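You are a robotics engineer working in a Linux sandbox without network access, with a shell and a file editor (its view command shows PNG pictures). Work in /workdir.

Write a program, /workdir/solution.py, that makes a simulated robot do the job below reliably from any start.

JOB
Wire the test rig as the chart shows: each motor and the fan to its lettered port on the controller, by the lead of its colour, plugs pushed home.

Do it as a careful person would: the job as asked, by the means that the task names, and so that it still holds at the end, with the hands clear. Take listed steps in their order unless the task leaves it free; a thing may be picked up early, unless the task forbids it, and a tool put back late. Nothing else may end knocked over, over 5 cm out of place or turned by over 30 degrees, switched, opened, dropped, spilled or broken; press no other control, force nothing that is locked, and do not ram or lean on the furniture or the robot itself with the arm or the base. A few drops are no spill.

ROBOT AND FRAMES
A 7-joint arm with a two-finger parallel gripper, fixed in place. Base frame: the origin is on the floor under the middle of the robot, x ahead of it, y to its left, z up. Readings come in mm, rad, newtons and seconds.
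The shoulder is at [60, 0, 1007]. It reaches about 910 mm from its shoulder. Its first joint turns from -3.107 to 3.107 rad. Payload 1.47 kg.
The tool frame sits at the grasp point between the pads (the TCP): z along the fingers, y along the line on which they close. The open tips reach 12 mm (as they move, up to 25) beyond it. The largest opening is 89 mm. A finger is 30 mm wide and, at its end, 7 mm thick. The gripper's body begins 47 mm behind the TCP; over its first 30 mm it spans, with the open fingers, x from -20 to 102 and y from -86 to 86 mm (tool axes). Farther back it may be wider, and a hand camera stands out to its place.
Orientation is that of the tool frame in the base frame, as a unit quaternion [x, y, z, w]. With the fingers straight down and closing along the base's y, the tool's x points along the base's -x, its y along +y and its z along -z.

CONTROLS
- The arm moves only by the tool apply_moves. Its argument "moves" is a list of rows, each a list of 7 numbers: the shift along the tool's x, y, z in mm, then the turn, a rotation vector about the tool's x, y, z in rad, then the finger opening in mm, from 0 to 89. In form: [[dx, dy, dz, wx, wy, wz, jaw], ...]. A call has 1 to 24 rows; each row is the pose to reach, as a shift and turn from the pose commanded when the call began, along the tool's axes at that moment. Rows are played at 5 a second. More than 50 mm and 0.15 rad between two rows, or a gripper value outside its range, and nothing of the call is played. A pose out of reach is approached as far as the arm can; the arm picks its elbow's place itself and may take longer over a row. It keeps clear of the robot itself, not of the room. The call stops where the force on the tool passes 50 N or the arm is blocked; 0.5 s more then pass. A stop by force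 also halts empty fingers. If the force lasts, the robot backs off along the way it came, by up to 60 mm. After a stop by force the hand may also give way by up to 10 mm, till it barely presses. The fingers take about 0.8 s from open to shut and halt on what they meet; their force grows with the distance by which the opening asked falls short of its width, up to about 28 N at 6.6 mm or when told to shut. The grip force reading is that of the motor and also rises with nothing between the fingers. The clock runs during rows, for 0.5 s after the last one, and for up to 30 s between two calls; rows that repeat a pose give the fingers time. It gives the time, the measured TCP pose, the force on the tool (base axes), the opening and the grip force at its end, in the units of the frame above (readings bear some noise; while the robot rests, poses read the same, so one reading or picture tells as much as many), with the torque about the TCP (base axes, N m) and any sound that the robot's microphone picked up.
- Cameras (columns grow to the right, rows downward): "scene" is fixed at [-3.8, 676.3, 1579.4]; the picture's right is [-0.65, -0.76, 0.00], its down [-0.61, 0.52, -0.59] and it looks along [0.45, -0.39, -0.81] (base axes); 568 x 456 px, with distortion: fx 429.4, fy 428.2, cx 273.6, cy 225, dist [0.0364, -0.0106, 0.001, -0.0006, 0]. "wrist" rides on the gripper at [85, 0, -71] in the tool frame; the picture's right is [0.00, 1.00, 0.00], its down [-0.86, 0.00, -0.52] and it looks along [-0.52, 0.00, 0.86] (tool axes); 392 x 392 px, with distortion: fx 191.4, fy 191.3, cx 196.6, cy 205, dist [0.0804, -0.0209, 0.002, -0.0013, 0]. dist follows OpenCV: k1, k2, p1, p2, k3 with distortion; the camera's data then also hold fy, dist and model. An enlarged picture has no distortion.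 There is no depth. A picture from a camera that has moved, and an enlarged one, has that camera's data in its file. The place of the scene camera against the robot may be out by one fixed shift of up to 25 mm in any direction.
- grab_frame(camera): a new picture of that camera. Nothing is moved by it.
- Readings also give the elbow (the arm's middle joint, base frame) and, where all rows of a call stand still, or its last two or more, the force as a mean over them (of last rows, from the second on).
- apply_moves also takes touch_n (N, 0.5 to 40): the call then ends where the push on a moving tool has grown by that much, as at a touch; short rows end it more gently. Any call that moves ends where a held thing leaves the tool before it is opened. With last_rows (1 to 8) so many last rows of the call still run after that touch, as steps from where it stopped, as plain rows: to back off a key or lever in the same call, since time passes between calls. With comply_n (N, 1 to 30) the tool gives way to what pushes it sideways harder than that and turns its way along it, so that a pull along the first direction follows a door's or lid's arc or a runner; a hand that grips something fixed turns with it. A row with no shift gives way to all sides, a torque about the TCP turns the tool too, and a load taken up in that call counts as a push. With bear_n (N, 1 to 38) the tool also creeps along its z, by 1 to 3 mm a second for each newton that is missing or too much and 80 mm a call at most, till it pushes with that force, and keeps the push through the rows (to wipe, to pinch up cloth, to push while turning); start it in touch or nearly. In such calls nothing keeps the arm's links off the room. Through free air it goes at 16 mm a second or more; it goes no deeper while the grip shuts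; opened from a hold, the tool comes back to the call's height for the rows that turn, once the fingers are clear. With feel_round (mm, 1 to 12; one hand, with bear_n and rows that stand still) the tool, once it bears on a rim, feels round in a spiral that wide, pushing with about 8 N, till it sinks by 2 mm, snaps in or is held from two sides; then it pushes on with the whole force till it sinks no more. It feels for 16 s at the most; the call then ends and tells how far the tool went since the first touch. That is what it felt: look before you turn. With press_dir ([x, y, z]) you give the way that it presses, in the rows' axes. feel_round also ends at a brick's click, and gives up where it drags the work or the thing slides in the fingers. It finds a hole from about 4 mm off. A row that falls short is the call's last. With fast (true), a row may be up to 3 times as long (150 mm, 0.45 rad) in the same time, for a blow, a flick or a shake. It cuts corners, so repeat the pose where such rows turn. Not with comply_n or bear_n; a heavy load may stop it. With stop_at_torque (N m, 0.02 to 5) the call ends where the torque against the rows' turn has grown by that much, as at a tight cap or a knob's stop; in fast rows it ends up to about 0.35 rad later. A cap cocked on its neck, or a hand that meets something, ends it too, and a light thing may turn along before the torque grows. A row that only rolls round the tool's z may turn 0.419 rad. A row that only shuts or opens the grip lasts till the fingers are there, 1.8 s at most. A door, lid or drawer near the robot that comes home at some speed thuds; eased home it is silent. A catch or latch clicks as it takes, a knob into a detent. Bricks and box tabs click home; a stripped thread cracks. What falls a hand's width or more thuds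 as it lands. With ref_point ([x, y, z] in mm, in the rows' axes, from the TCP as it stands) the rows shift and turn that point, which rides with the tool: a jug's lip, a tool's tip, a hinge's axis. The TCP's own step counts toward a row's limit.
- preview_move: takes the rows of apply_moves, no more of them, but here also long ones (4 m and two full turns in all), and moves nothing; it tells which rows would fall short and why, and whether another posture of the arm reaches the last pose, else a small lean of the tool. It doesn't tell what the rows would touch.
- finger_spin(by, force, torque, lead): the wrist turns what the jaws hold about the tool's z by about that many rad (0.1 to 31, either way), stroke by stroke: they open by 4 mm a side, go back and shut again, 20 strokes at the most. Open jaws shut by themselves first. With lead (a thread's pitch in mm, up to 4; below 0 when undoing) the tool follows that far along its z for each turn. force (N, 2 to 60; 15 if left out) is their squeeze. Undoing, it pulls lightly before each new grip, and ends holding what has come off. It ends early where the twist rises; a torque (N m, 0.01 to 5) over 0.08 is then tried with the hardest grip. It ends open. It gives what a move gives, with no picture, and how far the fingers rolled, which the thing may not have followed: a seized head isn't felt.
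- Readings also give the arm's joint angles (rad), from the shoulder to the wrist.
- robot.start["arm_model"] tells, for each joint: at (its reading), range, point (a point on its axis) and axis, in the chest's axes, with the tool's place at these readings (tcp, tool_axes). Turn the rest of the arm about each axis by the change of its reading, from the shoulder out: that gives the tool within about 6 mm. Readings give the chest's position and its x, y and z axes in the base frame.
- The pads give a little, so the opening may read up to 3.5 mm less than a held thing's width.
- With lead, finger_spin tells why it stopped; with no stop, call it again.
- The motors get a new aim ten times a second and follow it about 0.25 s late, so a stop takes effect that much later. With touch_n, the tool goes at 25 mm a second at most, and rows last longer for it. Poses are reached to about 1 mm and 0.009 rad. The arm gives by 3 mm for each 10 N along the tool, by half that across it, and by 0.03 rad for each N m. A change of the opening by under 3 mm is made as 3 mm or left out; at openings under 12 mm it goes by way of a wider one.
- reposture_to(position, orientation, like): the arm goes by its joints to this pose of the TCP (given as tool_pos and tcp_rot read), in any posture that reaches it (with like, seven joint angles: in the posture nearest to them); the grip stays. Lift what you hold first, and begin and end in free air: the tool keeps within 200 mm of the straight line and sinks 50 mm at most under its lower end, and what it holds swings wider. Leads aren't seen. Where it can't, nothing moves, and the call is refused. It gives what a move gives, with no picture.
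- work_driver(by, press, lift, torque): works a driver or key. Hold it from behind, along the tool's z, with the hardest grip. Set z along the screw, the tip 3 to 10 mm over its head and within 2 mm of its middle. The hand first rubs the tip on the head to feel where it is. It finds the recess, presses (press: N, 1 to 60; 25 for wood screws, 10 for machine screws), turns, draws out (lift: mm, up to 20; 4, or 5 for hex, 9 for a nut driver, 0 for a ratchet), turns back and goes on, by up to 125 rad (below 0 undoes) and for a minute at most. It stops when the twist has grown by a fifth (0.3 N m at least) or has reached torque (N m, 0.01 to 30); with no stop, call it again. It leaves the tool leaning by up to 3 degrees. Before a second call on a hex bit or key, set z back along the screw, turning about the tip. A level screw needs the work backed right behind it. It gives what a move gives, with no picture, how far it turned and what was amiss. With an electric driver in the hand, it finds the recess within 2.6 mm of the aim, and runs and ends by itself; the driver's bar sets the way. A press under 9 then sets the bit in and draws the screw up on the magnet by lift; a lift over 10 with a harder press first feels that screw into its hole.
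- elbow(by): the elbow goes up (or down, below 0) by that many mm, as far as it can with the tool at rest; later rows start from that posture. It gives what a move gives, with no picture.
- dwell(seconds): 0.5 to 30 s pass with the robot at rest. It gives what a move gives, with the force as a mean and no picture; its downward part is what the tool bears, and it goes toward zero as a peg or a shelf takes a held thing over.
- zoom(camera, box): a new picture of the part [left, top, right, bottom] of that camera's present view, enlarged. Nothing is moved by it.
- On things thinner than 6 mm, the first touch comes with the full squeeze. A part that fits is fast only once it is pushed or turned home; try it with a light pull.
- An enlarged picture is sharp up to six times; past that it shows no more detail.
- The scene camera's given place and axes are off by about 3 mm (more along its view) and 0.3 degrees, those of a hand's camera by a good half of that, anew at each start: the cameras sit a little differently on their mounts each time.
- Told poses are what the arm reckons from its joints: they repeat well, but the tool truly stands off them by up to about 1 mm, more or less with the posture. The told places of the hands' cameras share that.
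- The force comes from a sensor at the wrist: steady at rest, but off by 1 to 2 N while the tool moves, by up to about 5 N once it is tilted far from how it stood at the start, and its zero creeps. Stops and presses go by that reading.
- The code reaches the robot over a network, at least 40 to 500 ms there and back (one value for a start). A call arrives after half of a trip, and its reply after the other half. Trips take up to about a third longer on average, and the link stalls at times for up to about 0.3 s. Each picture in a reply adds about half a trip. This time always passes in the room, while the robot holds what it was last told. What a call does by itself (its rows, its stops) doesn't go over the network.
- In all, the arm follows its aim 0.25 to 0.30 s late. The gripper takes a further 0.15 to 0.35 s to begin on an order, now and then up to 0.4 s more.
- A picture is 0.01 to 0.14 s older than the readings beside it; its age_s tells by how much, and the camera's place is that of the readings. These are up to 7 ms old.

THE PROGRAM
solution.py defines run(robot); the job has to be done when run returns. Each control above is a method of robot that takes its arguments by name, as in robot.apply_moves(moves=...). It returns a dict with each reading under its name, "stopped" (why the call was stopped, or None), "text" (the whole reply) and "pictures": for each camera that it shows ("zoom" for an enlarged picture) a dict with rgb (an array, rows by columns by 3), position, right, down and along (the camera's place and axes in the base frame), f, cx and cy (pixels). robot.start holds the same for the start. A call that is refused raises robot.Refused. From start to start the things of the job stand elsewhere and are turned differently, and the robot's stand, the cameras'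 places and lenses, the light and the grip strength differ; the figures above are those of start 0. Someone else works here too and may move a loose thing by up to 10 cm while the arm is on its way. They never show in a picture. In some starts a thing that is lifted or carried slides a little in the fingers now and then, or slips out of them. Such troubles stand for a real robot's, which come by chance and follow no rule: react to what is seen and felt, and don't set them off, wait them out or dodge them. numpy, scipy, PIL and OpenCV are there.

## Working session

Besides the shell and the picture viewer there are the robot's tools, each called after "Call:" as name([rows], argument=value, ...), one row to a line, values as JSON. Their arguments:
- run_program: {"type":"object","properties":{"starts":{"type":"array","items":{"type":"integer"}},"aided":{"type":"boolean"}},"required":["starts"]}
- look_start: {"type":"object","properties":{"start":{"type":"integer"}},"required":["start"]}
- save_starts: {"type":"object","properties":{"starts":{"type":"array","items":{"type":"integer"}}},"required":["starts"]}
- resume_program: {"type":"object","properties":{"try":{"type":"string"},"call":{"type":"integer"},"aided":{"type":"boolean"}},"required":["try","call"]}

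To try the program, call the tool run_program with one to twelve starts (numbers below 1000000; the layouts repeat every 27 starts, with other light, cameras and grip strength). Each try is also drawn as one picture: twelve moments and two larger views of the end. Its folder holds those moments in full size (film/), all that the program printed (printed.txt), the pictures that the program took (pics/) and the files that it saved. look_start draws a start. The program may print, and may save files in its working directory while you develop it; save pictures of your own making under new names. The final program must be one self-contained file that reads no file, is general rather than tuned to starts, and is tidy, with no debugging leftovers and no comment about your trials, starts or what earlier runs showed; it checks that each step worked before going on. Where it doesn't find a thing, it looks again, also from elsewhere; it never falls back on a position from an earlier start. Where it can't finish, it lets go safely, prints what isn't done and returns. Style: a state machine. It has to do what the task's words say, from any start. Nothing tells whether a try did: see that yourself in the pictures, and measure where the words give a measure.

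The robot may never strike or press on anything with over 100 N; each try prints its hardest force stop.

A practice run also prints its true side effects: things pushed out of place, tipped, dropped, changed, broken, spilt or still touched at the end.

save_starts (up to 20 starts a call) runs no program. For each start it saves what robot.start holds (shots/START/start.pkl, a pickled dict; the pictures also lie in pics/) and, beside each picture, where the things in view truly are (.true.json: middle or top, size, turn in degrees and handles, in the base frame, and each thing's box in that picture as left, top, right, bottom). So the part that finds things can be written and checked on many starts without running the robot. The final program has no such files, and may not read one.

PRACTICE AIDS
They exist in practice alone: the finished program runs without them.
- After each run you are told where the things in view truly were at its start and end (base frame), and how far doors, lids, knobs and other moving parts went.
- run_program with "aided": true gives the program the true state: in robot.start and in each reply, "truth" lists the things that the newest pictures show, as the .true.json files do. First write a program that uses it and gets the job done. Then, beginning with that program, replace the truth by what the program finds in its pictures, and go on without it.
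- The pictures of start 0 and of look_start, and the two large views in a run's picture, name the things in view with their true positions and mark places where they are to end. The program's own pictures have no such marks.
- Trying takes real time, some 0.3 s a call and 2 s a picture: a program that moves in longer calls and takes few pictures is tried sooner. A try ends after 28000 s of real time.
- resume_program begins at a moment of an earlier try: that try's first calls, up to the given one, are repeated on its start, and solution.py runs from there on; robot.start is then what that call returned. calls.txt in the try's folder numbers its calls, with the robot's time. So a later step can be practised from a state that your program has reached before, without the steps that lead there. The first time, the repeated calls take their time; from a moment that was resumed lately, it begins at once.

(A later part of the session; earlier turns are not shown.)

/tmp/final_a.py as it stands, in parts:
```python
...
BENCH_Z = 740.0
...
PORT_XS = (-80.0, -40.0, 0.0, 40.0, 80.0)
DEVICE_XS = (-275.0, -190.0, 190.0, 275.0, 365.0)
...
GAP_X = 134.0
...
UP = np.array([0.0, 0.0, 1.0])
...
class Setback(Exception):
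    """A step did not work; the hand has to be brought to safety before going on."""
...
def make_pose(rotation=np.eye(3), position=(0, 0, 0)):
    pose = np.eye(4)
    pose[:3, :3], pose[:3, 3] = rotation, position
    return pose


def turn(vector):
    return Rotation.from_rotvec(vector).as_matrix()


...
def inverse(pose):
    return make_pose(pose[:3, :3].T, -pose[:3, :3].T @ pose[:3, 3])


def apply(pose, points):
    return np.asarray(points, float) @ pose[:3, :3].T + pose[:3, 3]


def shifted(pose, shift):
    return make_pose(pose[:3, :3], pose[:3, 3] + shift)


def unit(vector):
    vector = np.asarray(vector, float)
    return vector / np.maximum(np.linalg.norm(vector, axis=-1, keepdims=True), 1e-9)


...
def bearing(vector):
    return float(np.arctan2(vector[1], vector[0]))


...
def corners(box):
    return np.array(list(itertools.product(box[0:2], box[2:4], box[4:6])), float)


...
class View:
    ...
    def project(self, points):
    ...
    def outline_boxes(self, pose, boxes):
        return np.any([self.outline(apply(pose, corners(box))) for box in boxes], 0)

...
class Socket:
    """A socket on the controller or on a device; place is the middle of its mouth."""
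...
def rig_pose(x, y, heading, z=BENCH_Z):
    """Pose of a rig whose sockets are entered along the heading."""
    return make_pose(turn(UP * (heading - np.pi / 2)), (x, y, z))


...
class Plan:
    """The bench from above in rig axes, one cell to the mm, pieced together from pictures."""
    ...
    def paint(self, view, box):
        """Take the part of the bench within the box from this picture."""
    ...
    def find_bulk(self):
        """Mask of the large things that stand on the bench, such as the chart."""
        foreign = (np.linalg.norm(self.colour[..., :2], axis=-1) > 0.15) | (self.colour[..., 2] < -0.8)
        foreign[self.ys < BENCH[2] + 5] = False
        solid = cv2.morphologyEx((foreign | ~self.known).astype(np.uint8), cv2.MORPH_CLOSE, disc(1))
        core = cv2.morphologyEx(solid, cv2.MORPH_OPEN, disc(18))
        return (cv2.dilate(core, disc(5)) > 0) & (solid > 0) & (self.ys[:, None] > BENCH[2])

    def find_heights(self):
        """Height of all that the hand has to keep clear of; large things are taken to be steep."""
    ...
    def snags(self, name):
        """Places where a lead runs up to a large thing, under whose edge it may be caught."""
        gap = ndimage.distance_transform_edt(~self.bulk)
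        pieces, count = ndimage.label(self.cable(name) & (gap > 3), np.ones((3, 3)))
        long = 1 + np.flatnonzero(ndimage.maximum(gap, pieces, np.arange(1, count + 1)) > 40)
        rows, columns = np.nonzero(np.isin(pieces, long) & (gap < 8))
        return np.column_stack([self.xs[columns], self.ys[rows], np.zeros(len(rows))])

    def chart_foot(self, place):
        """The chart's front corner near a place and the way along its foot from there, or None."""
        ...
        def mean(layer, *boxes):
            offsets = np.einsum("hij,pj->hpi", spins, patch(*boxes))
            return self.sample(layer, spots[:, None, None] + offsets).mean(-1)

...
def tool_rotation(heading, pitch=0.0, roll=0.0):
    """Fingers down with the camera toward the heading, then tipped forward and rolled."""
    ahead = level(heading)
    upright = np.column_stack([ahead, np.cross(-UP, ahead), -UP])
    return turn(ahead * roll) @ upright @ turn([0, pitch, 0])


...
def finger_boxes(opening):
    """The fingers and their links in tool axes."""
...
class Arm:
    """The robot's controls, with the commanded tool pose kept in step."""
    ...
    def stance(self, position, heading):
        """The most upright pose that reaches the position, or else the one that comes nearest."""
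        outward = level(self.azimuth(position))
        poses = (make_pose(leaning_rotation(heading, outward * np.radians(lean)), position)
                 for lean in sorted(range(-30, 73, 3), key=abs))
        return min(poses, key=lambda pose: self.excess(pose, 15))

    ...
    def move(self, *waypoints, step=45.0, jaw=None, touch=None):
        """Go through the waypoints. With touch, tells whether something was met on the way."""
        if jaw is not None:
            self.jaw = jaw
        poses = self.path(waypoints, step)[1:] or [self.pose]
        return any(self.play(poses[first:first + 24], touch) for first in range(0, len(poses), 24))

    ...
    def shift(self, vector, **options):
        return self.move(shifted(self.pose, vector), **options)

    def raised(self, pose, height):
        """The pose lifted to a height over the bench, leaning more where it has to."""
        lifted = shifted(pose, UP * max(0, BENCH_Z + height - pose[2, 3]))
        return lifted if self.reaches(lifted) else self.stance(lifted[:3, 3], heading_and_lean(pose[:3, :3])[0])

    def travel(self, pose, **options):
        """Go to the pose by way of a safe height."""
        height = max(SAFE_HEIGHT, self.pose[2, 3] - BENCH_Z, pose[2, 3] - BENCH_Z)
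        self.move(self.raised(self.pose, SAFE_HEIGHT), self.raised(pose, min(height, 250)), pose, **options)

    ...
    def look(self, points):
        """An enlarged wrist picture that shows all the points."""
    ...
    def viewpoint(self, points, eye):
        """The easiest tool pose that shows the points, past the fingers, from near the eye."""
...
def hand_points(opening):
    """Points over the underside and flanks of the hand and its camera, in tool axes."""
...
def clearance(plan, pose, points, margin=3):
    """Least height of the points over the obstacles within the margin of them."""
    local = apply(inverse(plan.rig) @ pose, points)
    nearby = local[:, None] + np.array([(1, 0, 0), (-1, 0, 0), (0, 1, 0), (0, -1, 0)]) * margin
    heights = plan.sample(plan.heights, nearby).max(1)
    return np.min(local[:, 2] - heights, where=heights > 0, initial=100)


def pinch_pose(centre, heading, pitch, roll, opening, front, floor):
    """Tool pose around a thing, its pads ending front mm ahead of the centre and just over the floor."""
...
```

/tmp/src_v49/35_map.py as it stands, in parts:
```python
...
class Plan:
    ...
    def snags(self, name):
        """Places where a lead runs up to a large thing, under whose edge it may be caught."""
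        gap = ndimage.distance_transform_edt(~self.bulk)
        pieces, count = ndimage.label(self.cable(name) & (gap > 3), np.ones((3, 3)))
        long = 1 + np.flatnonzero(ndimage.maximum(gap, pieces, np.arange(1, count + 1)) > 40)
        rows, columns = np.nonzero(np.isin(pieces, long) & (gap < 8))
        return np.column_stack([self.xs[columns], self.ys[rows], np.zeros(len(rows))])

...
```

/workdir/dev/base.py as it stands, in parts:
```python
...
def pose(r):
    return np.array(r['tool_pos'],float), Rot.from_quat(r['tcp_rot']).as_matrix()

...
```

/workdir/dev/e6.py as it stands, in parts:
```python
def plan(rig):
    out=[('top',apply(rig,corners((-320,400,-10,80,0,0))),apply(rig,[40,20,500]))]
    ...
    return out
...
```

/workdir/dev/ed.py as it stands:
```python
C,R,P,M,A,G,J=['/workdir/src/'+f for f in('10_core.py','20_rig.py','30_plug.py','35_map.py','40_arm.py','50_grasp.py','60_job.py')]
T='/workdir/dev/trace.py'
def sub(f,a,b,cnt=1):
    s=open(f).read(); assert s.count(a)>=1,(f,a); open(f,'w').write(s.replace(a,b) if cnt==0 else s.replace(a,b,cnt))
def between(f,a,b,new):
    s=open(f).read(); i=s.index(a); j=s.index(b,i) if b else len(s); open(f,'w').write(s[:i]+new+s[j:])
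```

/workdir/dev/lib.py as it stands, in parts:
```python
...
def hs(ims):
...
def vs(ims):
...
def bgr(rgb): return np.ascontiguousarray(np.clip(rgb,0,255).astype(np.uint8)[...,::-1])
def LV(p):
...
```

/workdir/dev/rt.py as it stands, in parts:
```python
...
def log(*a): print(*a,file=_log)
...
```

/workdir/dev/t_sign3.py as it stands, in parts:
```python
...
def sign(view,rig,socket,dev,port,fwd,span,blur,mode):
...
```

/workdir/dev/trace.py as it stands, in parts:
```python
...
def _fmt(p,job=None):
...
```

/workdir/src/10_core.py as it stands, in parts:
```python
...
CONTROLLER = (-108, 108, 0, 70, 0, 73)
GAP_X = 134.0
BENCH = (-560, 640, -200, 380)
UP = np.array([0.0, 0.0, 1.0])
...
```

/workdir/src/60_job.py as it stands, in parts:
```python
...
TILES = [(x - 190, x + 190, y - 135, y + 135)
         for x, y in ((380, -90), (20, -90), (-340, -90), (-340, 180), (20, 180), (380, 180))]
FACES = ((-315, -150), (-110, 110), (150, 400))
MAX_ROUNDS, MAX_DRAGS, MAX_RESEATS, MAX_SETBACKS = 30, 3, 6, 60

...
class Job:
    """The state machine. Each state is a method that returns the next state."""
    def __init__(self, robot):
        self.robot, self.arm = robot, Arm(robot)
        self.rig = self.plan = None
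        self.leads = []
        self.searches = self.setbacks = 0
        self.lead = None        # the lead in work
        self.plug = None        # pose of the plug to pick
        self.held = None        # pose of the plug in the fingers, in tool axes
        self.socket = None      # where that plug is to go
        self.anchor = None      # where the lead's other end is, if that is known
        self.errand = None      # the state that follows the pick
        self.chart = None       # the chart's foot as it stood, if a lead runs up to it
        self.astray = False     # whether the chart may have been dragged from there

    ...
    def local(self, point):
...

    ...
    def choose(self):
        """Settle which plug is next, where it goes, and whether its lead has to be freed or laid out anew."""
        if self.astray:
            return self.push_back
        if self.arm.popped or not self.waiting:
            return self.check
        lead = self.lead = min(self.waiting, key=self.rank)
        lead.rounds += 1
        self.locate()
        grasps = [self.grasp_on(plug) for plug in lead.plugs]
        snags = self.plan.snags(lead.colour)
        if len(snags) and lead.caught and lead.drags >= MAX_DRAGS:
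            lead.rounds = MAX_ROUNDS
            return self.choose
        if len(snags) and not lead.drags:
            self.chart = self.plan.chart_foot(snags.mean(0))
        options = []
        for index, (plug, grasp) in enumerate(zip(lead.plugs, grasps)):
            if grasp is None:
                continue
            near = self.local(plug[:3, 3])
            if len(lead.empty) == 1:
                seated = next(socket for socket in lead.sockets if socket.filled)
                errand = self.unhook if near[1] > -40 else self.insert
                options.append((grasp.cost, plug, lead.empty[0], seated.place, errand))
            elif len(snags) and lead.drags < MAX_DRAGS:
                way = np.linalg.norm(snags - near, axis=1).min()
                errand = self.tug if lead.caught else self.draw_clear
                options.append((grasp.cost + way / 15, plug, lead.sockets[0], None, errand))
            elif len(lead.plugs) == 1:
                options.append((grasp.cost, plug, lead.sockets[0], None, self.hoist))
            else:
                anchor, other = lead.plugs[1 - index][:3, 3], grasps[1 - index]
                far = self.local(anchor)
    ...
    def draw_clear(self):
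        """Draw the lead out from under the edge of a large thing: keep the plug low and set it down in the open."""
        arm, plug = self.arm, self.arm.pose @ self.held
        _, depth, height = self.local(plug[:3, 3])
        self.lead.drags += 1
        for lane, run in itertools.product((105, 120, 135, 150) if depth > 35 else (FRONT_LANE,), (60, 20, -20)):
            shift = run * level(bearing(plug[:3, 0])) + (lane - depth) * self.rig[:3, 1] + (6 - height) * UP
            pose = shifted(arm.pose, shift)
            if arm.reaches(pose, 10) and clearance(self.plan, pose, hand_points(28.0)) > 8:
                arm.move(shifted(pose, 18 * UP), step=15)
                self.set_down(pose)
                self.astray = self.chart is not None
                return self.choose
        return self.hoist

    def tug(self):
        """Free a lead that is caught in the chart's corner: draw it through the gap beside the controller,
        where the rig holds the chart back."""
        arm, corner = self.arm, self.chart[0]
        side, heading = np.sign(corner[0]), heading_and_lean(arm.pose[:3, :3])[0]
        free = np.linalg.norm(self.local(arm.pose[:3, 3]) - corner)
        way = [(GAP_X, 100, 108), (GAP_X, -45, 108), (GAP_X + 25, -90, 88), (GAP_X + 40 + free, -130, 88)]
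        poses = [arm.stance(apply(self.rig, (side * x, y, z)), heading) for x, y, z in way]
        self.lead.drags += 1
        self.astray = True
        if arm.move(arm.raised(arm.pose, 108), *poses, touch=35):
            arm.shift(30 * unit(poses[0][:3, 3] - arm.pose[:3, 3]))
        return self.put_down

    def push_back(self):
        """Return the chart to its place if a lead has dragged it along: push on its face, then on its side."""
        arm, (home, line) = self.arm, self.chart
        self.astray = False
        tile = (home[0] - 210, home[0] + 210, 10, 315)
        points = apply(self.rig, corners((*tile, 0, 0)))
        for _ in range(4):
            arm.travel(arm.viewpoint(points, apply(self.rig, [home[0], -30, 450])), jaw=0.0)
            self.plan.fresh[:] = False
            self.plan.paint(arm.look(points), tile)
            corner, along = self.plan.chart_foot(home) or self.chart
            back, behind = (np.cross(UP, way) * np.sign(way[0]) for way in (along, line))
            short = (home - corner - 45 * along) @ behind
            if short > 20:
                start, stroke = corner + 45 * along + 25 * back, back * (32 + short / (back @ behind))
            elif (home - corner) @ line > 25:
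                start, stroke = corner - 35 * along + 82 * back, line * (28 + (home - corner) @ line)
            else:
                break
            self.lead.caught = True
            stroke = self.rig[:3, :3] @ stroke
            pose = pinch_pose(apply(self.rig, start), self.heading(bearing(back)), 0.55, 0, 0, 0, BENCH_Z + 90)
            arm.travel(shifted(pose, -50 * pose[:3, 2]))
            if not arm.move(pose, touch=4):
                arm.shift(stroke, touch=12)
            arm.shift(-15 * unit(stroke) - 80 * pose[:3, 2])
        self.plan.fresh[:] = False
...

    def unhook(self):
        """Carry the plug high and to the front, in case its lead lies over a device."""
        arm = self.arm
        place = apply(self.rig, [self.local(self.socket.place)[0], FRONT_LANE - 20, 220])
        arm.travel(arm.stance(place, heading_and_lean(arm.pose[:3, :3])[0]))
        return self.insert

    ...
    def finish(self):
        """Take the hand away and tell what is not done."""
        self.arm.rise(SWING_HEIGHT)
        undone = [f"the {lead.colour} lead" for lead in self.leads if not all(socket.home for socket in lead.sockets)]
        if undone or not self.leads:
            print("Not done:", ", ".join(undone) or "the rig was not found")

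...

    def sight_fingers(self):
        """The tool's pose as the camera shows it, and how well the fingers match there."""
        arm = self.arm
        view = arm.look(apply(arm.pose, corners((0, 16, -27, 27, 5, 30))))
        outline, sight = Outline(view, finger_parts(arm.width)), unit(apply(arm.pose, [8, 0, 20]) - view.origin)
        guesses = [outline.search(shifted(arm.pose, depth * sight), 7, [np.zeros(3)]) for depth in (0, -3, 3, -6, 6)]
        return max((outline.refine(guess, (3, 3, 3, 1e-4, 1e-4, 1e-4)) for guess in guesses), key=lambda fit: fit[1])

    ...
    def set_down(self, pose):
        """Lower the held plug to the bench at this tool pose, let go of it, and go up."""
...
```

```bash
cd /workdir && for s in 212 239 266 293; do echo "== $s"; awk '/CHOOSE white|PICK white/{f=1} f' runs/054_start$s/log.txt | grep -vE 'fit[0-9]+ (look|seat|held)|width|PUSH HIT|PICK|RELEASE|FINISH' | cut -c1-170 | tr '\n' '|' | sed 's/|   /; /g' | tr '|' '\n' | cut -c1-330; done
```

```text
== 212
620 DRAW_CLEAR white
629 CHOOSE white; plan11 white ['(-224.0 222.0 6.0 h180 u0 r0)', '(332.0 176.0 6.0 h0 u0 r0)', '(-244.8 119.6 6.0 h-179 u-5 r-5)']
629 PUSH_BACK white; foot (array([-164.,  159.,   -0.]), 16); foot (array([-180.,  192.,   -0.]), 11); foot (array([-122.,  205.,   -0.]), 12)
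657 CHOOSE white; plan13 white ['(268.0 178.0 6.0 h6 u0 r0)', '(-194.0 266.0 6.0 h144 u0 r0)'] take (-194.0 266.0 6.0 h144 u0 r0) cost 11.1 weak to 0 TUG; SETBACK Setback('the plug is not where it was') 
690 RECOVER white
690 LET_GO white
694 CHOOSE white; plan14 white ['(268.0 178.0 6.0 h12 u0 r0)', '(-198.0 286.0 6.0 h144 u0 r0)'] take (-198.0 286.0 6.0 h144 u0 r0) cost 12.3 weak to 0 TUG
736 TUG white; FORCE 751.3 [13.7 10.1 -4.2]
752 PUT_DOWN white; !! 762.0 None ["out of reach, approached as far as the arm can: row 4 (row 4: the arm would meet the robot's body; short by 4.0 mm and 0.035 rad)"]; SETBACK Setback('a pose was out of reach') 
762 LET_GO white
765 CHOOSE white; plan15 white ['(268.0 178.0 6.0 h12 u0 r0)', '(-198.0 286.0 6.0 h144 u0 r0)', '(-280.0 -100.0 14.7 h180 u0 r0)']
765 PUSH_BACK white; foot (array([-141.,   45.,   -0.]), 32); foot (array([-280.,  179.,   -0.]), 6); foot (array([-124.,  212.,   -0.]), 6)
801 CHOOSE white; plan17 white ['(142.0 142.0 6.0 h18 u0 r0)', '(-278.0 -110.0 6.0 h180 u0 r0)'] take (142.0 142.0 6.0 h18 u0 r0) cost 0.0 firm to 364 RELAY
833 HOIST white
843 LAY white; spot (430.0 -100.0 6.0 h0 u0 r0)
889 PAY_OUT white
895 INSERT white
908 CHOOSE white; plan18 white []
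924 UNPLUG white; !! 936.9 None ['heard: pop']
938 HOIST white
947 LAY white; spot (370.0 -100.0 6.0 h0 u0 r0)
987 PAY_OUT white
992 INSERT white
1006 CHOOSE white; plan19 white ['(326.0 -98.0 6.0 h-42 u0 r0)'] take (326.0 -98.0 6.0 h-42 u0 r0) cost 0.0 firm to 364 
1034 INSERT white
1055 CHOOSE white; plan20 white ['(326.0 -98.0 6.0 h-42 u0 r0)']
1055 CHECK white
== 239
611 DRAW_CLEAR white
620 CHOOSE white; plan10 white ['(332.0 176.0 6.0 h-0 u0 r0)', '(-226.0 222.0 6.0 h-174 u0 r0)', '(-243.2 119.9 6.0 h-180 u-6 r-3)']
620 PUSH_BACK white; foot (array([-164.,  160.,   -0.]), 16); foot (array([-179.,  193.,   -0.]), 12); foot (array([-123.,  206.,   -0.]), 13)
648 CHOOSE white; plan12 white ['(284.0 182.0 6.0 h12 u0 r0)', '(-216.0 224.0 6.0 h174 u0 r0)'] take (-216.0 224.0 6.0 h174 u0 r0) cost 0.4 firm to 0 TUG
678 TUG white
693 PUT_DOWN white
700 CHOOSE white; plan13 white ['(284.0 182.0 6.0 h12 u0 r0)', '(-216.0 224.0 6.0 h174 u0 r0)', '(-290.0 -100.0 10.6 h-180 u0 r0)']
700 PUSH_BACK white; foot (array([-83.,  92.,  -0.]), 27); foot (array([-182.,  193.,   -0.]), 11); foot (array([-125.,  206.,   -0.]), 11)
731 CHOOSE white; plan15 white ['(-282.0 -108.0 6.0 h180 u0 r0)', '(146.0 170.0 6.0 h18 u0 r0)'] take (146.0 170.0 6.0 h18 u0 r0) cost 0.0 firm to 365 RELAY
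763 HOIST white
773 LAY white; spot (430.0 -100.0 6.0 h0 u0 r0)
813 PAY_OUT white
818 INSERT white
818 PUT_DOWN white
831 CHOOSE white; plan16 white ['(438.0 -92.0 6.0 h-0 u0 r0)', '(-74.0 -114.0 6.0 h162 u0 r0)'] take (438.0 -92.0 6.0 h-0 u0 r0) cost 0.0 firm to 365 
857 INSERT white
875 CHOOSE white; plan17 white ['(-62.0 -114.0 6.0 h156 u0 r0)'] take (-62.0 -114.0 6.0 h156 u0 r0) cost 4.4 firm to 0 
898 INSERT white
912 CHOOSE white; plan18 white ['(-62.0 -114.0 6.0 h156 u0 r0)']
912 CHECK white
== 266
751 DRAW_CLEAR white
760 CHOOSE white; plan10 white ['(332.0 174.0 6.0 h-6 u0 r0)', '(-226.0 222.0 6.0 h180 u0 r0)', '(-246.1 119.2 6.0 h-178 u-6 r-1)']
760 PUSH_BACK white; foot (array([-167.,  159.,   -0.]), 16); foot (array([-181.,  193.,   -0.]), 11); foot (array([-124.,  205.,   -0.]), 12)
793 CHOOSE white; plan12 white ['(278.0 178.0 6.0 h6 u0 r0)', '(-208.0 244.0 6.0 h162 u0 r0)'] take (-208.0 244.0 6.0 h162 u0 r0) cost 1.5 firm to 0 TUG
832 TUG white
855 PUT_DOWN white
865 CHOOSE white; plan13 white ['(278.0 178.0 6.0 h6 u0 r0)', '(-208.0 244.0 6.0 h162 u0 r0)', '(-400.0 -100.0 11.7 h180 u-0 r-0)']
865 PUSH_BACK white; foot (array([-103.,  103.,   -0.]), 24); foot (array([-159.,  199.,   -0.]), 11); foot (array([-125.,  206.,   -0.]), 11)
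900 CHOOSE white; plan15 white ['(62.0 120.0 6.0 h12 u0 r0)', '(-408.0 -102.0 6.0 h174 u0 r0)'] take (-408.0 -102.0 6.0 h174 u0 r0) cost 0.0 firm to 0 RELAY
946 HOIST white
957 LAY white; spot (430.0 -100.0 6.0 h-0 u0 r0)
994 PAY_OUT white
1000 INSERT white
1016 CHOOSE white; plan16 white []
1035 UNPLUG white; !! 1049.3 None ['heard: pop']
1050 HOIST white
1061 LAY white; spot (370.0 -100.0 6.0 h-0 u0 r0)
1104 PAY_OUT white
1109 INSERT white
1126 CHOOSE white; plan17 white ['(410.0 -96.0 6.0 h36 u0 r0)'] take (410.0 -96.0 6.0 h36 u0 r0) cost 0.0 firm to 365 
1153 INSERT white
1175 CHOOSE white; plan18 white ['(410.0 -96.0 6.0 h36 u0 r0)']
1175 CHECK white
== 293
719 DRAW_CLEAR white
728 CHOOSE white; plan10 white ['(334.0 174.0 6.0 h-6 u0 r0)', '(-224.0 222.0 6.0 h-174 u0 r0)', '(-243.4 120.2 6.0 h179 u-5 r-3)']
728 PUSH_BACK white; foot (array([-162.,  158.,   -0.]), 16); foot (array([-177.,  193.,   -0.]), 12); foot (array([-119.,  206.,   -0.]), 12)
759 CHOOSE white; plan12 white ['(290.0 182.0 6.0 h18 u0 r0)', '(-214.0 212.0 6.0 h174 u0 r0)'] take (-214.0 212.0 6.0 h174 u0 r0) cost 0.0 firm to 0 TUG
798 TUG white
813 PUT_DOWN white
823 CHOOSE white; plan13 white ['(290.0 182.0 6.0 h18 u0 r0)', '(-214.0 212.0 6.0 h174 u0 r0)', '(-290.0 -100.0 8.3 h180 u0 r-0)']
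823 PUSH_BACK white; foot (array([-313.,   96.,   -0.]), 0); !! 830.1 stopped in row 8: the force on the tool passed its limit at 50 N (the readings are from after the stop); the commanded pose is now the measured one []; SETBACK Setback('stopped in row 8: the force on the tool passed its limit at 50 N (the readings are from aft
830 RECOVER white
830 LET_GO white
833 CHOOSE white; plan14 white ['(158.0 136.0 6.0 h12 u0 r0)', '(-280.0 -106.0 6.0 h180 u0 r0)'] take (-280.0 -106.0 6.0 h180 u0 r0) cost 5.0 firm to 0 RELAY
874 HOIST white
885 LAY white; spot (430.0 -100.0 6.0 h-0 u0 r0)
921 PAY_OUT white
927 INSERT white
927 PUT_DOWN white
936 CHOOSE white; plan15 white ['(-54.0 -126.0 6.0 h162 u0 r0)', '(-146.0 56.0 6.0 h84 u0 r0)'] take (-54.0 -126.0 6.0 h162 u0 r0) cost 3.7 firm to 364 RELAY
980 HOIST white
990 LAY white; spot (370.0 -100.0 6.0 h-0 u0 r0)
1038 PAY_OUT white
1044 INSERT white
1044 PUT_DOWN white
1058 CHOOSE white; plan16 white ['(340.0 -86.0 6.0 h36 u0 r0)', '(-146.0 56.0 6.0 h84 u0 r0)'] take (340.0 -86.0 6.0 h36 u0 r0) cost 0.0 firm to 364 RELAY
1092 HOIST white
1102 LAY white; spot (430.0 -100.0 6.0 h-0 u0 r0)
1151 PAY_OUT white
1156 INSERT white
1173 CHOOSE white; plan17 white ['(414.0 -116.0 6.0 h48 u0 r0)'] take (414.0 -116.0 6.0 h48 u0 r0) cost 0.0 firm to 364 
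1200 INSERT white
1220 CHOOSE white; plan18 white ['(414.0 -116.0 6.0 h48 u0 r0)']
1220 CHECK white
```

```bash
cd /workdir && grep -n "^82[0-9]\|^83[0-9]" runs/054_start293/joints.txt | cut -c1-200; grep -n " 82[3-9]\.\| 83[0-3]\." runs/054_start293/calls.txt; ls runs/054_start293/film; ls runs/054_start293/pics | grep png | sed -n '108,135p' | tr '\n' ' '; cat dev/lib.py | head -60
```

```text
313:821.9 put_down 0.937 0.244 0.391 2.306 -0.038 0.648 -0.983 | 155.0 434.0 796.0 | 378.98 -1.01 | 114.2 107.0 1280.1 | 0.392 0.919 -0.024 -0.032
314:823.2 put_down 0.937 0.061 0.417 2.276 -0.026 0.819 -0.96 | 155.0 434.0 869.0 | 386.05 -0.98 | 82.0 66.0 1296.9 | 0.393 0.919 -0.004 -0.002
315:826.9 push_back 0.747 -0.565 0.103 2.374 0.295 0.904 -0.518 | 302.0 337.0 1088.0 | 358.24 -0.29 | -26.0 -72.8 1281.9 | 0.793 0.561 0.193 -0.138
316:830.1 push_back 0.611 0.248 0.613 2.096 -0.841 0.459 1.086 | 286.0 544.0 919.0 | 416.32 0.49 | 136.0 89.9 1279.8 | 0.891 0.367 0.248 -0.103
317:831.8 let_go 0.613 0.248 0.613 2.098 -0.845 0.456 1.087 | 285.0 545.0 918.0 | 416.09 0.49 | 136.0 89.9 1279.8 | 0.89 0.369 0.248 -0.104
318:833.0 let_go 0.592 0.199 0.637 2.121 -0.782 0.463 1.045 | 280.0 540.0 931.0 | 412.22 0.49 | 124.8 81.0 1286.1 | 0.89 0.369 0.248 -0.104
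319:834.2 choose 0.55 0.11 0.695 2.084 -0.585 0.543 0.876 | 279.0 540.0 980.0 | 427.34 0.47 | 104.0 66.0 1294.1 | 0.89 0.369 0.247 -0.103
320:836.2 choose 0.23 0.148 -0.089 1.655 -0.157 1.218 0.974 | 611.0 46.0 1053.0 | 525.96 0.87 | 153.0 16.9 1289.1 | 0.919 -0.381 0.094 0.037
321:839.1 choose 0.635 -0.503 0.002 2.251 0.0 1.328 -0.002 | 340.0 206.0 1064.0 | 392.82 -0.0 | -17.1 -55.9 1289.3 | 0.949 0.314 0.032 -0.009
438:438 823.2 s apply_moves
439:439 826.9 s apply_moves
440:440 827.2 s zoom
441:441 830.1 s apply_moves
442:442 831.8 s apply_moves
443:443 833.0 s apply_moves
00_0s.png
01_32s.png
02_76s.png
03_121s.png
04_180s.png
05_286s.png
06_400s.png
07_620s.png
08_726s.png
09_860s.png
10_1068s.png
11_1247s.png
420_zoom.png 422_zoom.png 424_zoom.png 427_zoom.png 429_zoom.png 434_zoom.png 437_zoom.png 445_zoom.png 451_zoom.png 457_zoom.png 459_zoom.png 462_zoom.png 464_zoom.png 466_zoom.png 468_zoom.png 470_zoom.png 473_zoom.png 475_zoom.png 479_zoom.png 482_zoom.png 492_zoom.png 498_zoom.png 500_zoom.png 502_zoom.png 504_zoom.png 506_zoom.png 508_zoom.png 512_zoom.png import glob,sys,pickle,json,time,os
for _f in sorted(glob.glob('/workdir/src/*.py')): exec(compile(open(_f).read(),_f,'exec'))
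sys.path.insert(0,'/workdir/dev')
def hs(ims):
    h=max(i.shape[0] for i in ims); return np.hstack([np.pad(i,((0,h-i.shape[0]),(0,4),(0,0))) for i in ims])
def vs(ims):
    w=max(i.shape[1] for i in ims); return np.vstack([np.pad(i,((0,4),(0,w-i.shape[1]),(0,0))) for i in ims])
def grid(ims,n): return vs([hs(ims[i:i+n]) for i in range(0,len(ims),n)])
def bgr(rgb): return np.ascontiguousarray(np.clip(rgb,0,255).astype(np.uint8)[...,::-1])
def LV(p):
    c=json.load(open(p[:-4]+'.json')); c['rgb']=cv2.imread(p)[...,::-1].copy(); return View(c)
def L(p): return pickle.load(open(p,'rb'))
def LD(d):
    v=View.__new__(View); v.__dict__.update(d); v.rgb=v.rgb.astype(np.float32); return v
def txt(im,s,p=(3,14),c=(255,0,255)): cv2.putText(im,str(s),p,0,.45,c,1); return im
def draw(v,pose,parts,scale=1):
    im=cv2.resize(bgr(v.rgb),None,fx=scale,fy=scale,interpolation=cv2.INTER_CUBIC)
    for p in parts:
        pts=p.contour(apply(inverse(pose),v.origin))[:,:3]
        for q in (v.project(apply(pose,pts))+.5)*scale-.5: cv2.circle(im,tuple(np.round(q*16).astype(int).tolist()),16,(255,255,0),-1,cv2.LINE_AA,4)
    return im
np.set_printoptions(suppress=True,precision=2,linewidth=200)
```

View /workdir/runs/054_start293/film.png

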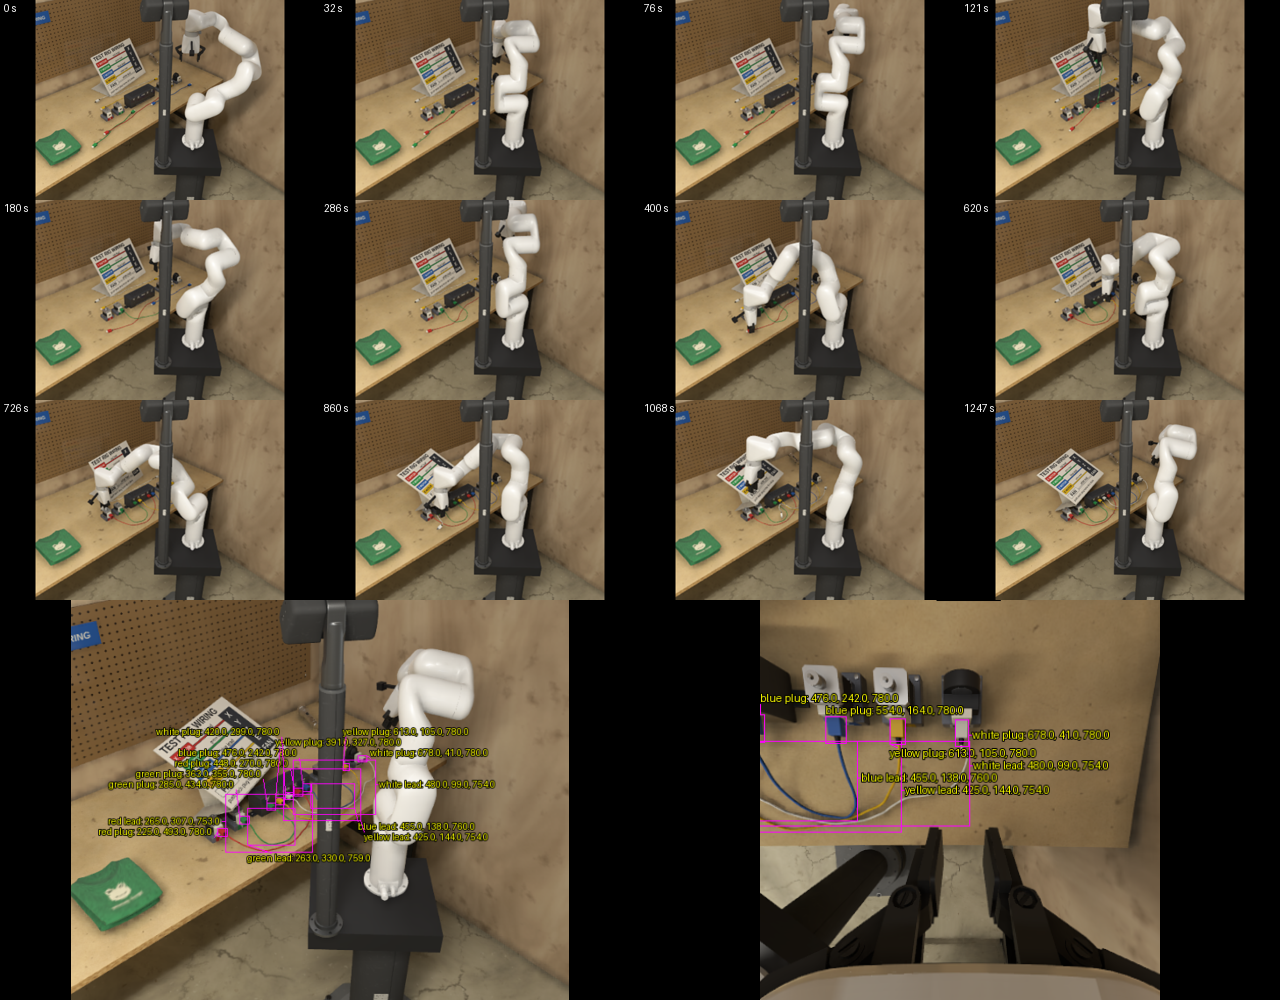

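```bash
cd /workdir && cat > dev/t_chart.py <<'EOF'
import sys; _a=sys.argv[1:]; sys.argv=sys.argv[:1]
exec(open('/workdir/dev/lib.py').read())
RIG=rig_pose(428.5,307.5,np.radians(45))
def socks():
    s=[Socket(apply(RIG,[x,0,40]),x in(0,365),x in PORT_XS) for x in DEVICE_XS+PORT_XS]
    for k in s: k.filled=not k.square
    return s
def LW(run,n):
    v=LV('/workdir/runs/%s/pics/%03d_zoom.png'%(run,n))
    mount=make_pose(np.column_stack([(0,1,0),unit((-.86,0,-.52)),unit((-.52,0,.86))]),(85,0,-71))
    padded=[np.add(b,(-3,3,-2,3,0,3)) for b in finger_boxes(0)]
    v.hidden=v.outline_boxes(v.pose@inverse(mount),padded+[(-30,36,-70,70,-80,-38)]); return v
def show(p,marks=()):
    c=p.colour; im=np.clip(np.exp(c[...,2:]+np.stack([c[...,1]-.35,0*c[...,0],c[...,0]+.17],-1)-c[...,:2].sum(-1,keepdims=True)/3)*150,0,255).astype(np.uint8)
    e=p.bulk&~ndimage.binary_erosion(p.bulk,iterations=2); im[e]=(255,0,255)
    for m in marks: cv2.circle(im,(int(m[0]-p.xs[0]),int(m[1]-p.ys[0])),4,(0,0,255),-1)
    return np.ascontiguousarray(im[::-1])
EOF
cat > /tmp/t.py <<'EOF'
exec(open('/workdir/dev/t_chart.py').read())
p=Plan(RIG,socks()); r='053_start212'; home=(-125,206); tile=(home[0]-210,home[0]+210,10,315)
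def best(v):
    return min(TILES,key=lambda t:np.linalg.norm(v.project(apply(RIG,[np.mean(t[:2]),np.mean(t[2:]),0]))-np.array(v.shape[::-1])/2))
for n in (507,509,511,513,515,517): v=LW(r,n); p.paint(v,best(v)); print(n,best(v))
for n in (539,545): p.paint(LW(r,n),tile)
p.fresh[:]=False
for n in (547,549,551,553,555,557): v=LW(r,n); p.paint(v,best(v)); print(n,best(v))
s=p.snags('white'); print(len(s),s.mean(0) if len(s) else '')
a=show(p,s)
p=Plan(RIG,socks()); v=LW('054_start293',492); p.paint(v,tile); print(p.chart_foot(np.array([-125,206,0])))
cv2.imwrite('/workdir/v/a.png',vs([a,hs([show(p)[:,200:700],cv2.resize(bgr(v.rgb),(640,640))])]))
EOF
python3 /tmp/t.py
```

```text
507 (190, 570, -225, 45)
509 (-170, 210, -225, 45)
511 (-530, -150, -225, 45)
513 (-530, -150, 45, 315)
515 (-170, 210, 45, 315)
517 (190, 570, 45, 315)
547 (190, 570, -225, 45)
549 (-170, 210, -225, 45)
551 (-530, -150, -225, 45)
553 (-530, -150, 45, 315)
555 (-170, 210, 45, 315)
557 (190, 570, 45, 315)
71 [292.32 299.42   0.  ]
(array([-310.,   92.,   -0.]), array([1.  , 0.02, 0.  ]))
```

View /workdir/v/a.png

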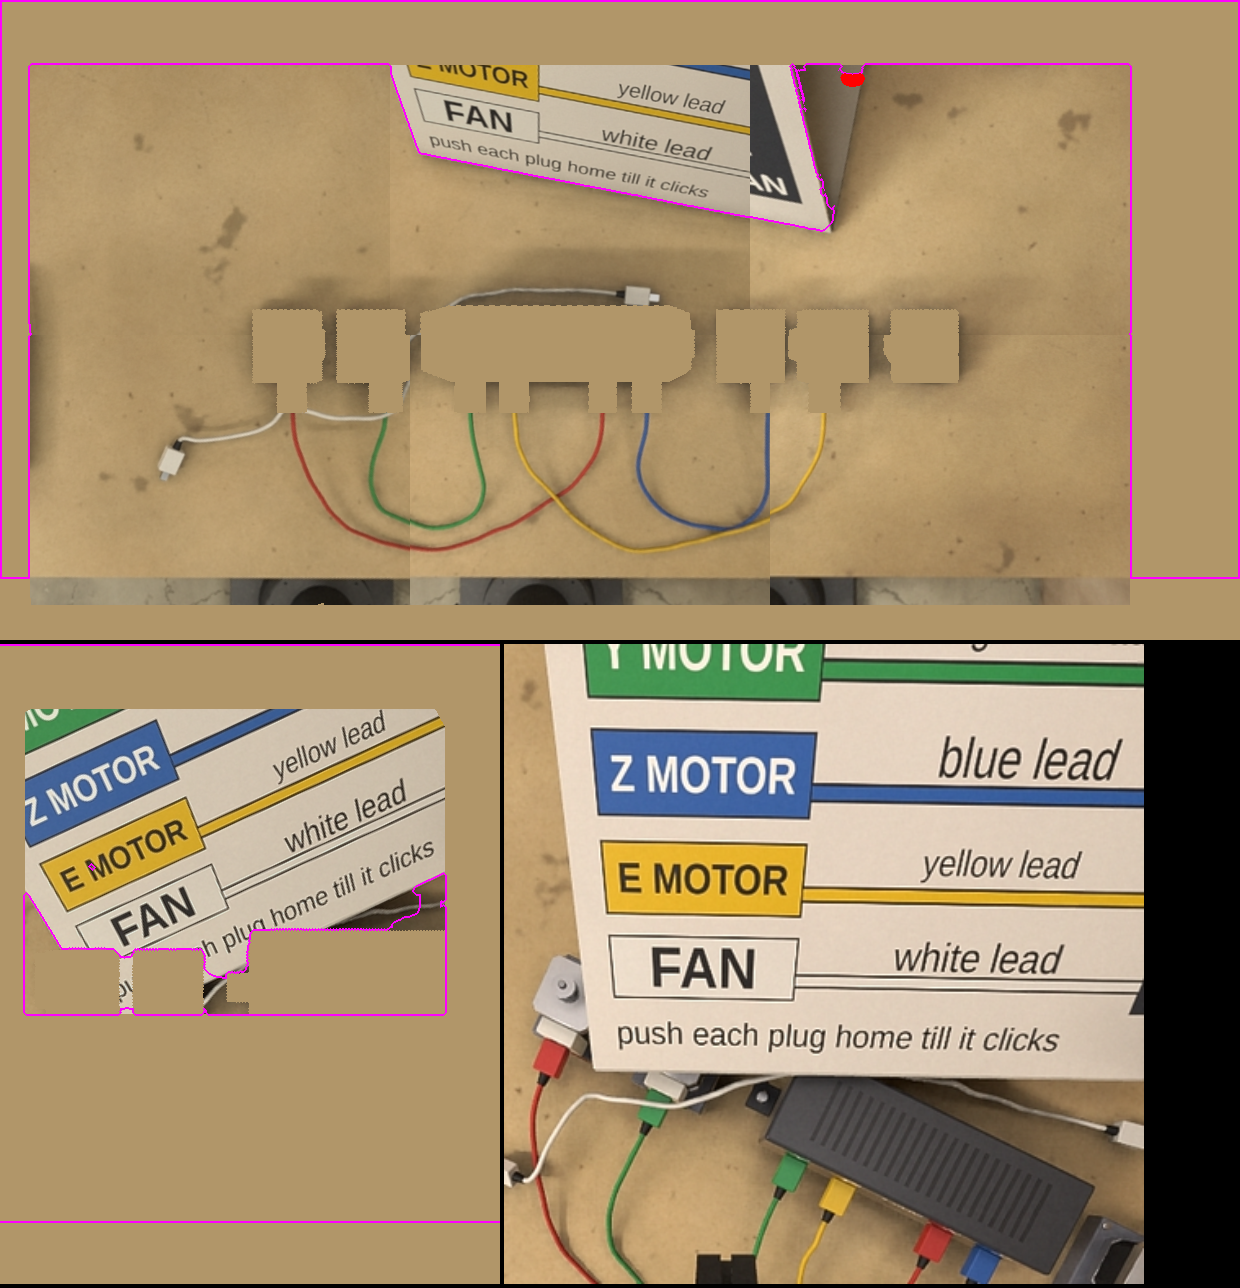

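```bash
cd /workdir && cp -r src /tmp/src_v53 && cat > /tmp/e.py <<'EOF'
exec(open('/workdir/dev/ed.py').read())
sub(C,'GAP_X = 134.0\n','GAP_X = 138.0\nCHART_WIDTH = 420.0\n')
sub(M,'''        long = 1 + np.flatnonzero(ndimage.maximum(gap, pieces, np.arange(1, count + 1)) > 40)
        rows, columns = np.nonzero(np.isin(pieces, long) & (gap < 8))
''','''        reach, girth = (np.array(ndimage.maximum(layer, pieces, np.arange(1, count + 1)))
                        for layer in (gap, ndimage.distance_transform_edt(pieces)))
        rows, columns = np.nonzero(np.isin(pieces, 1 + np.flatnonzero((reach > 40) & (girth < 14))) & (gap < 8))
''')
sub(J,'MAX_ROUNDS, MAX_DRAGS, MAX_RESEATS, MAX_SETBACKS = 30, 3, 6, 60','MAX_ROUNDS, MAX_DRAGS, MAX_NUDGES, MAX_RESEATS, MAX_SETBACKS = 30, 3, 8, 6, 60')
sub(J,'self.searches = self.setbacks = 0','self.searches = self.nudges = self.setbacks = 0')
sub(J,'''        if self.astray:
            return self.push_back''','''        if self.astray and self.nudges < MAX_NUDGES:
            return self.push_back''')
sub(J,'''        if len(snags) and lead.caught and lead.drags >= MAX_DRAGS:
''','''        if lead.caught:
            snags = snags[np.linalg.norm(snags - self.chart[0], axis=1) < 120]
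        if len(snags) and lead.caught and lead.drags > MAX_DRAGS:
''')
sub(J,'elif len(snags) and lead.drags < MAX_DRAGS:','elif len(snags) and (lead.caught or lead.drags < MAX_DRAGS):')
sub(J,'''                arm.move(shifted(pose, 18 * UP), step=15)
                self.set_down(pose)
                self.astray = self.chart is not None
''','''                self.astray, self.nudges = self.chart is not None, 0
                arm.move(shifted(pose, 18 * UP), step=15)
                self.set_down(pose)
''')
between(J,'    def tug(self):','    def unhook(self):','''    def tug(self):
        """Free a lead that is caught in the chart's corner: draw it through the gap beside the controller,
        where the rig holds the chart back, and so low that the chart is not lifted onto the rig."""
        arm, corner = self.arm, self.chart[0]
        side, free = np.sign(corner[0]), np.linalg.norm(self.local(arm.pose[:3, 3]) - corner)
        heading = self.heading(side - np.pi / 2 + np.pi * (self.held[0, 0] < 0))
        points = np.vstack([hand_points(18.0), apply(self.held, corners((-12, 22, -9, 9, -6, 6)))])
        for height, lane in itertools.product((66, 80, 108), GAP_X + np.array([0, -4, 4, -8])):
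            way = [(lane, y, height) for y in (100, 55, 35, 15, -45)]
            way += [(lane + 15, -75, 88), (lane + 40 + free, -130, 88)]
            poses = [arm.stance(apply(self.rig, (side * x, y, z)), heading) for x, y, z in way]
            if min(clearance(self.plan, pose, points) for pose in poses[1:]) > 3:
                break
        self.lead.drags += 1
        self.astray, self.nudges = True, 0
        if arm.move(*poses, touch=35):
            arm.shift(15 * unit(poses[0][:3, 3] - arm.pose[:3, 3]) + 25 * UP)
        return self.put_down

    def push_back(self):
        """See whether a lead has dragged the chart along; if so, push on an end of its face, or else on its side."""
        arm, (home, line) = self.arm, self.chart
        self.nudges += 1
        corner, along = self.sight_chart()
        back, behind = (np.cross(UP, way) * np.sign(way[0]) for way in (along, line))
        end = min((corner + 45 * along, corner + (CHART_WIDTH - 90) * along), key=lambda point: point @ behind)
        if (home - end) @ behind > 20:
            start, stroke = end + 25 * back, back * (32 + (home - end) @ behind / (back @ behind))
        elif (home - corner) @ line > 25:
            start, stroke = corner - 35 * along + 82 * back, line * (28 + (home - corner) @ line)
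        else:
            self.astray = False
            return self.choose
        self.lead.caught = True
        stroke = self.rig[:3, :3] @ stroke
        pose = pinch_pose(apply(self.rig, start), self.heading(bearing(back)), 0.55, 0, 0, 0, BENCH_Z + 90)
        ready = shifted(pose, -50 * pose[:3, 2])
        arm.move(arm.raised(ready, 250))
        if not arm.move(ready, pose, touch=4):
            arm.shift(stroke, touch=12)
        arm.shift(-15 * unit(stroke) - 80 * pose[:3, 2])
        return self.choose

''')
sub(J,'''    def sight_fingers(self):''','''    def sight_chart(self):
        """The chart's foot as it stands now; each look is from another place than the last."""
        arm, home = self.arm, self.chart[0]
        tile = (home[0] - 210, home[0] + 210, 10, 315)
        points = apply(self.rig, corners((*tile, 0, 0)))
        arm.travel(arm.viewpoint(points, apply(self.rig, [home[0] + 30 * (self.nudges % 3 - 1), -30, 450])), jaw=0.0)
        self.plan.fresh[:] = False
        self.plan.paint(arm.look(points), tile)
        foot = self.plan.chart_foot(home)
        self.plan.fresh[:] = False
        if foot is None:
            raise Setback("the chart's foot does not show")
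        return foot

    def sight_fingers(self):''')
sub(J,'''        if undone or not self.leads:
''','''        undone += ["putting the chart back"] * self.astray
        if undone or not self.leads:
''')
EOF
python3 /tmp/e.py && awk 'length>120' src/*.py; python3 /tmp/t.py; cat >> /tmp/t.py <<'EOF'
import types
held=make_pose(turn([0,-0.07,0])@turn([np.pi,0,0]),(9,0,22))
pts=np.vstack([hand_points(18.0), apply(held, corners((-12, 22, -9, 9, -6, 6)))])
p=Plan(RIG,socks()); p.known[:]=True; p.bulk=p.find_bulk(); p.bulk[0,0]=True; p.heights=p.find_heights()
for side in (-1,1):
  for h in (66,80,108):
    print(side,h,[round(float(min(clearance(p,make_pose(tool_rotation(bearing(RIG[:3,0])+side-np.pi/2),apply(RIG,(side*x,y,z))),pts) for x,y,z in [(l,y,h) for y in (55,35,15,-45)]+[(l+15,-75,88)]))) for l in (138,134,142,130)])
EOF
python3 /tmp/t.py | tail -6; cat dev/rt.py
```

```text
507 (190, 570, -225, 45)
509 (-170, 210, -225, 45)
511 (-530, -150, -225, 45)
513 (-530, -150, 45, 315)
515 (-170, 210, 45, 315)
517 (190, 570, 45, 315)
547 (190, 570, -225, 45)
549 (-170, 210, -225, 45)
551 (-530, -150, -225, 45)
553 (-530, -150, 45, 315)
555 (-170, 210, 45, 315)
557 (190, 570, 45, 315)
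71 [292.32 299.42   0.  ]
(array([-310.,   92.,   -0.]), array([1.  , 0.02, 0.  ]))
-1 66 [-26, 16, -26, -32]
-1 80 [-12, 30, -12, -18]
-1 108 [16, 58, 16, 10]
1 66 [-26, 16, -26, -32]
1 80 [-12, 30, -12, -18]
1 108 [16, 58, 16, 10]
import pickle
_log=open('log.txt','w',buffering=1)
def log(*a): print(*a,file=_log)
np.set_printoptions(suppress=True,precision=2,linewidth=200)
def dump(view):
    d=dict(view.__dict__); d['rgb']=d['rgb'].astype(np.uint8); return d
def save(name,obj): pickle.dump(obj,open(name+'.pkl','wb'))
def J(a,tag=''): log(tag,'t',a.reply['time'],'q',a.reply['joint angles'],'strain',np.round(a.strain(a.pose),2),'err',np.round(a.measured[:3,3]-a.pose[:3,3],1),'F',a.force,'w',a.width)
```

```bash
cd /workdir && cp /tmp/src_v53/35_map.py src/ && cat > /tmp/e.py <<'EOF'
exec(open('/workdir/dev/ed.py').read())
sub(C,'GAP_X = 138.0','GAP_X = 135.0')
sub(J,'''        points = np.vstack([hand_points(18.0), apply(self.held, corners((-12, 22, -9, 9, -6, 6)))])
        for height, lane in itertools.product((66, 80, 108), GAP_X + np.array([0, -4, 4, -8])):''','''        points = np.vstack([hand_points(18.0), *(apply(self.held, part.vertices) for part in self.lead.parts)])
        for height, lane in itertools.product((66, 80, 108), GAP_X + np.array([0, -2, 2, -4, 4])):''')
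EOF
python3 /tmp/e.py; cat > /tmp/snag.py <<'EOF'
_rr=Job.survey
def survey(self):
    r=_rr(self)
    for l in self.leads:
        if l.colour in('red','blue'): l.rounds=MAX_ROUNDS
    return r
Job.survey=survey
_h=Job.hoist
def hoist(self):
    if self.lead.colour=='white': log('FREE',self.lead.drags,self.astray); return None
    return _h(self)
Job.hoist=hoist
_mv=Arm.play
def play(self,poses,touch=None):
    r=_mv(self,poses,touch)
    if touch==35: log('   tug',r,_fmt(self.measured),self.force)
    return r
Arm.play=play
EOF
dev/build.sh dev/rt.py dev/trace.py /tmp/snag.py
```

```text
(no output)
```

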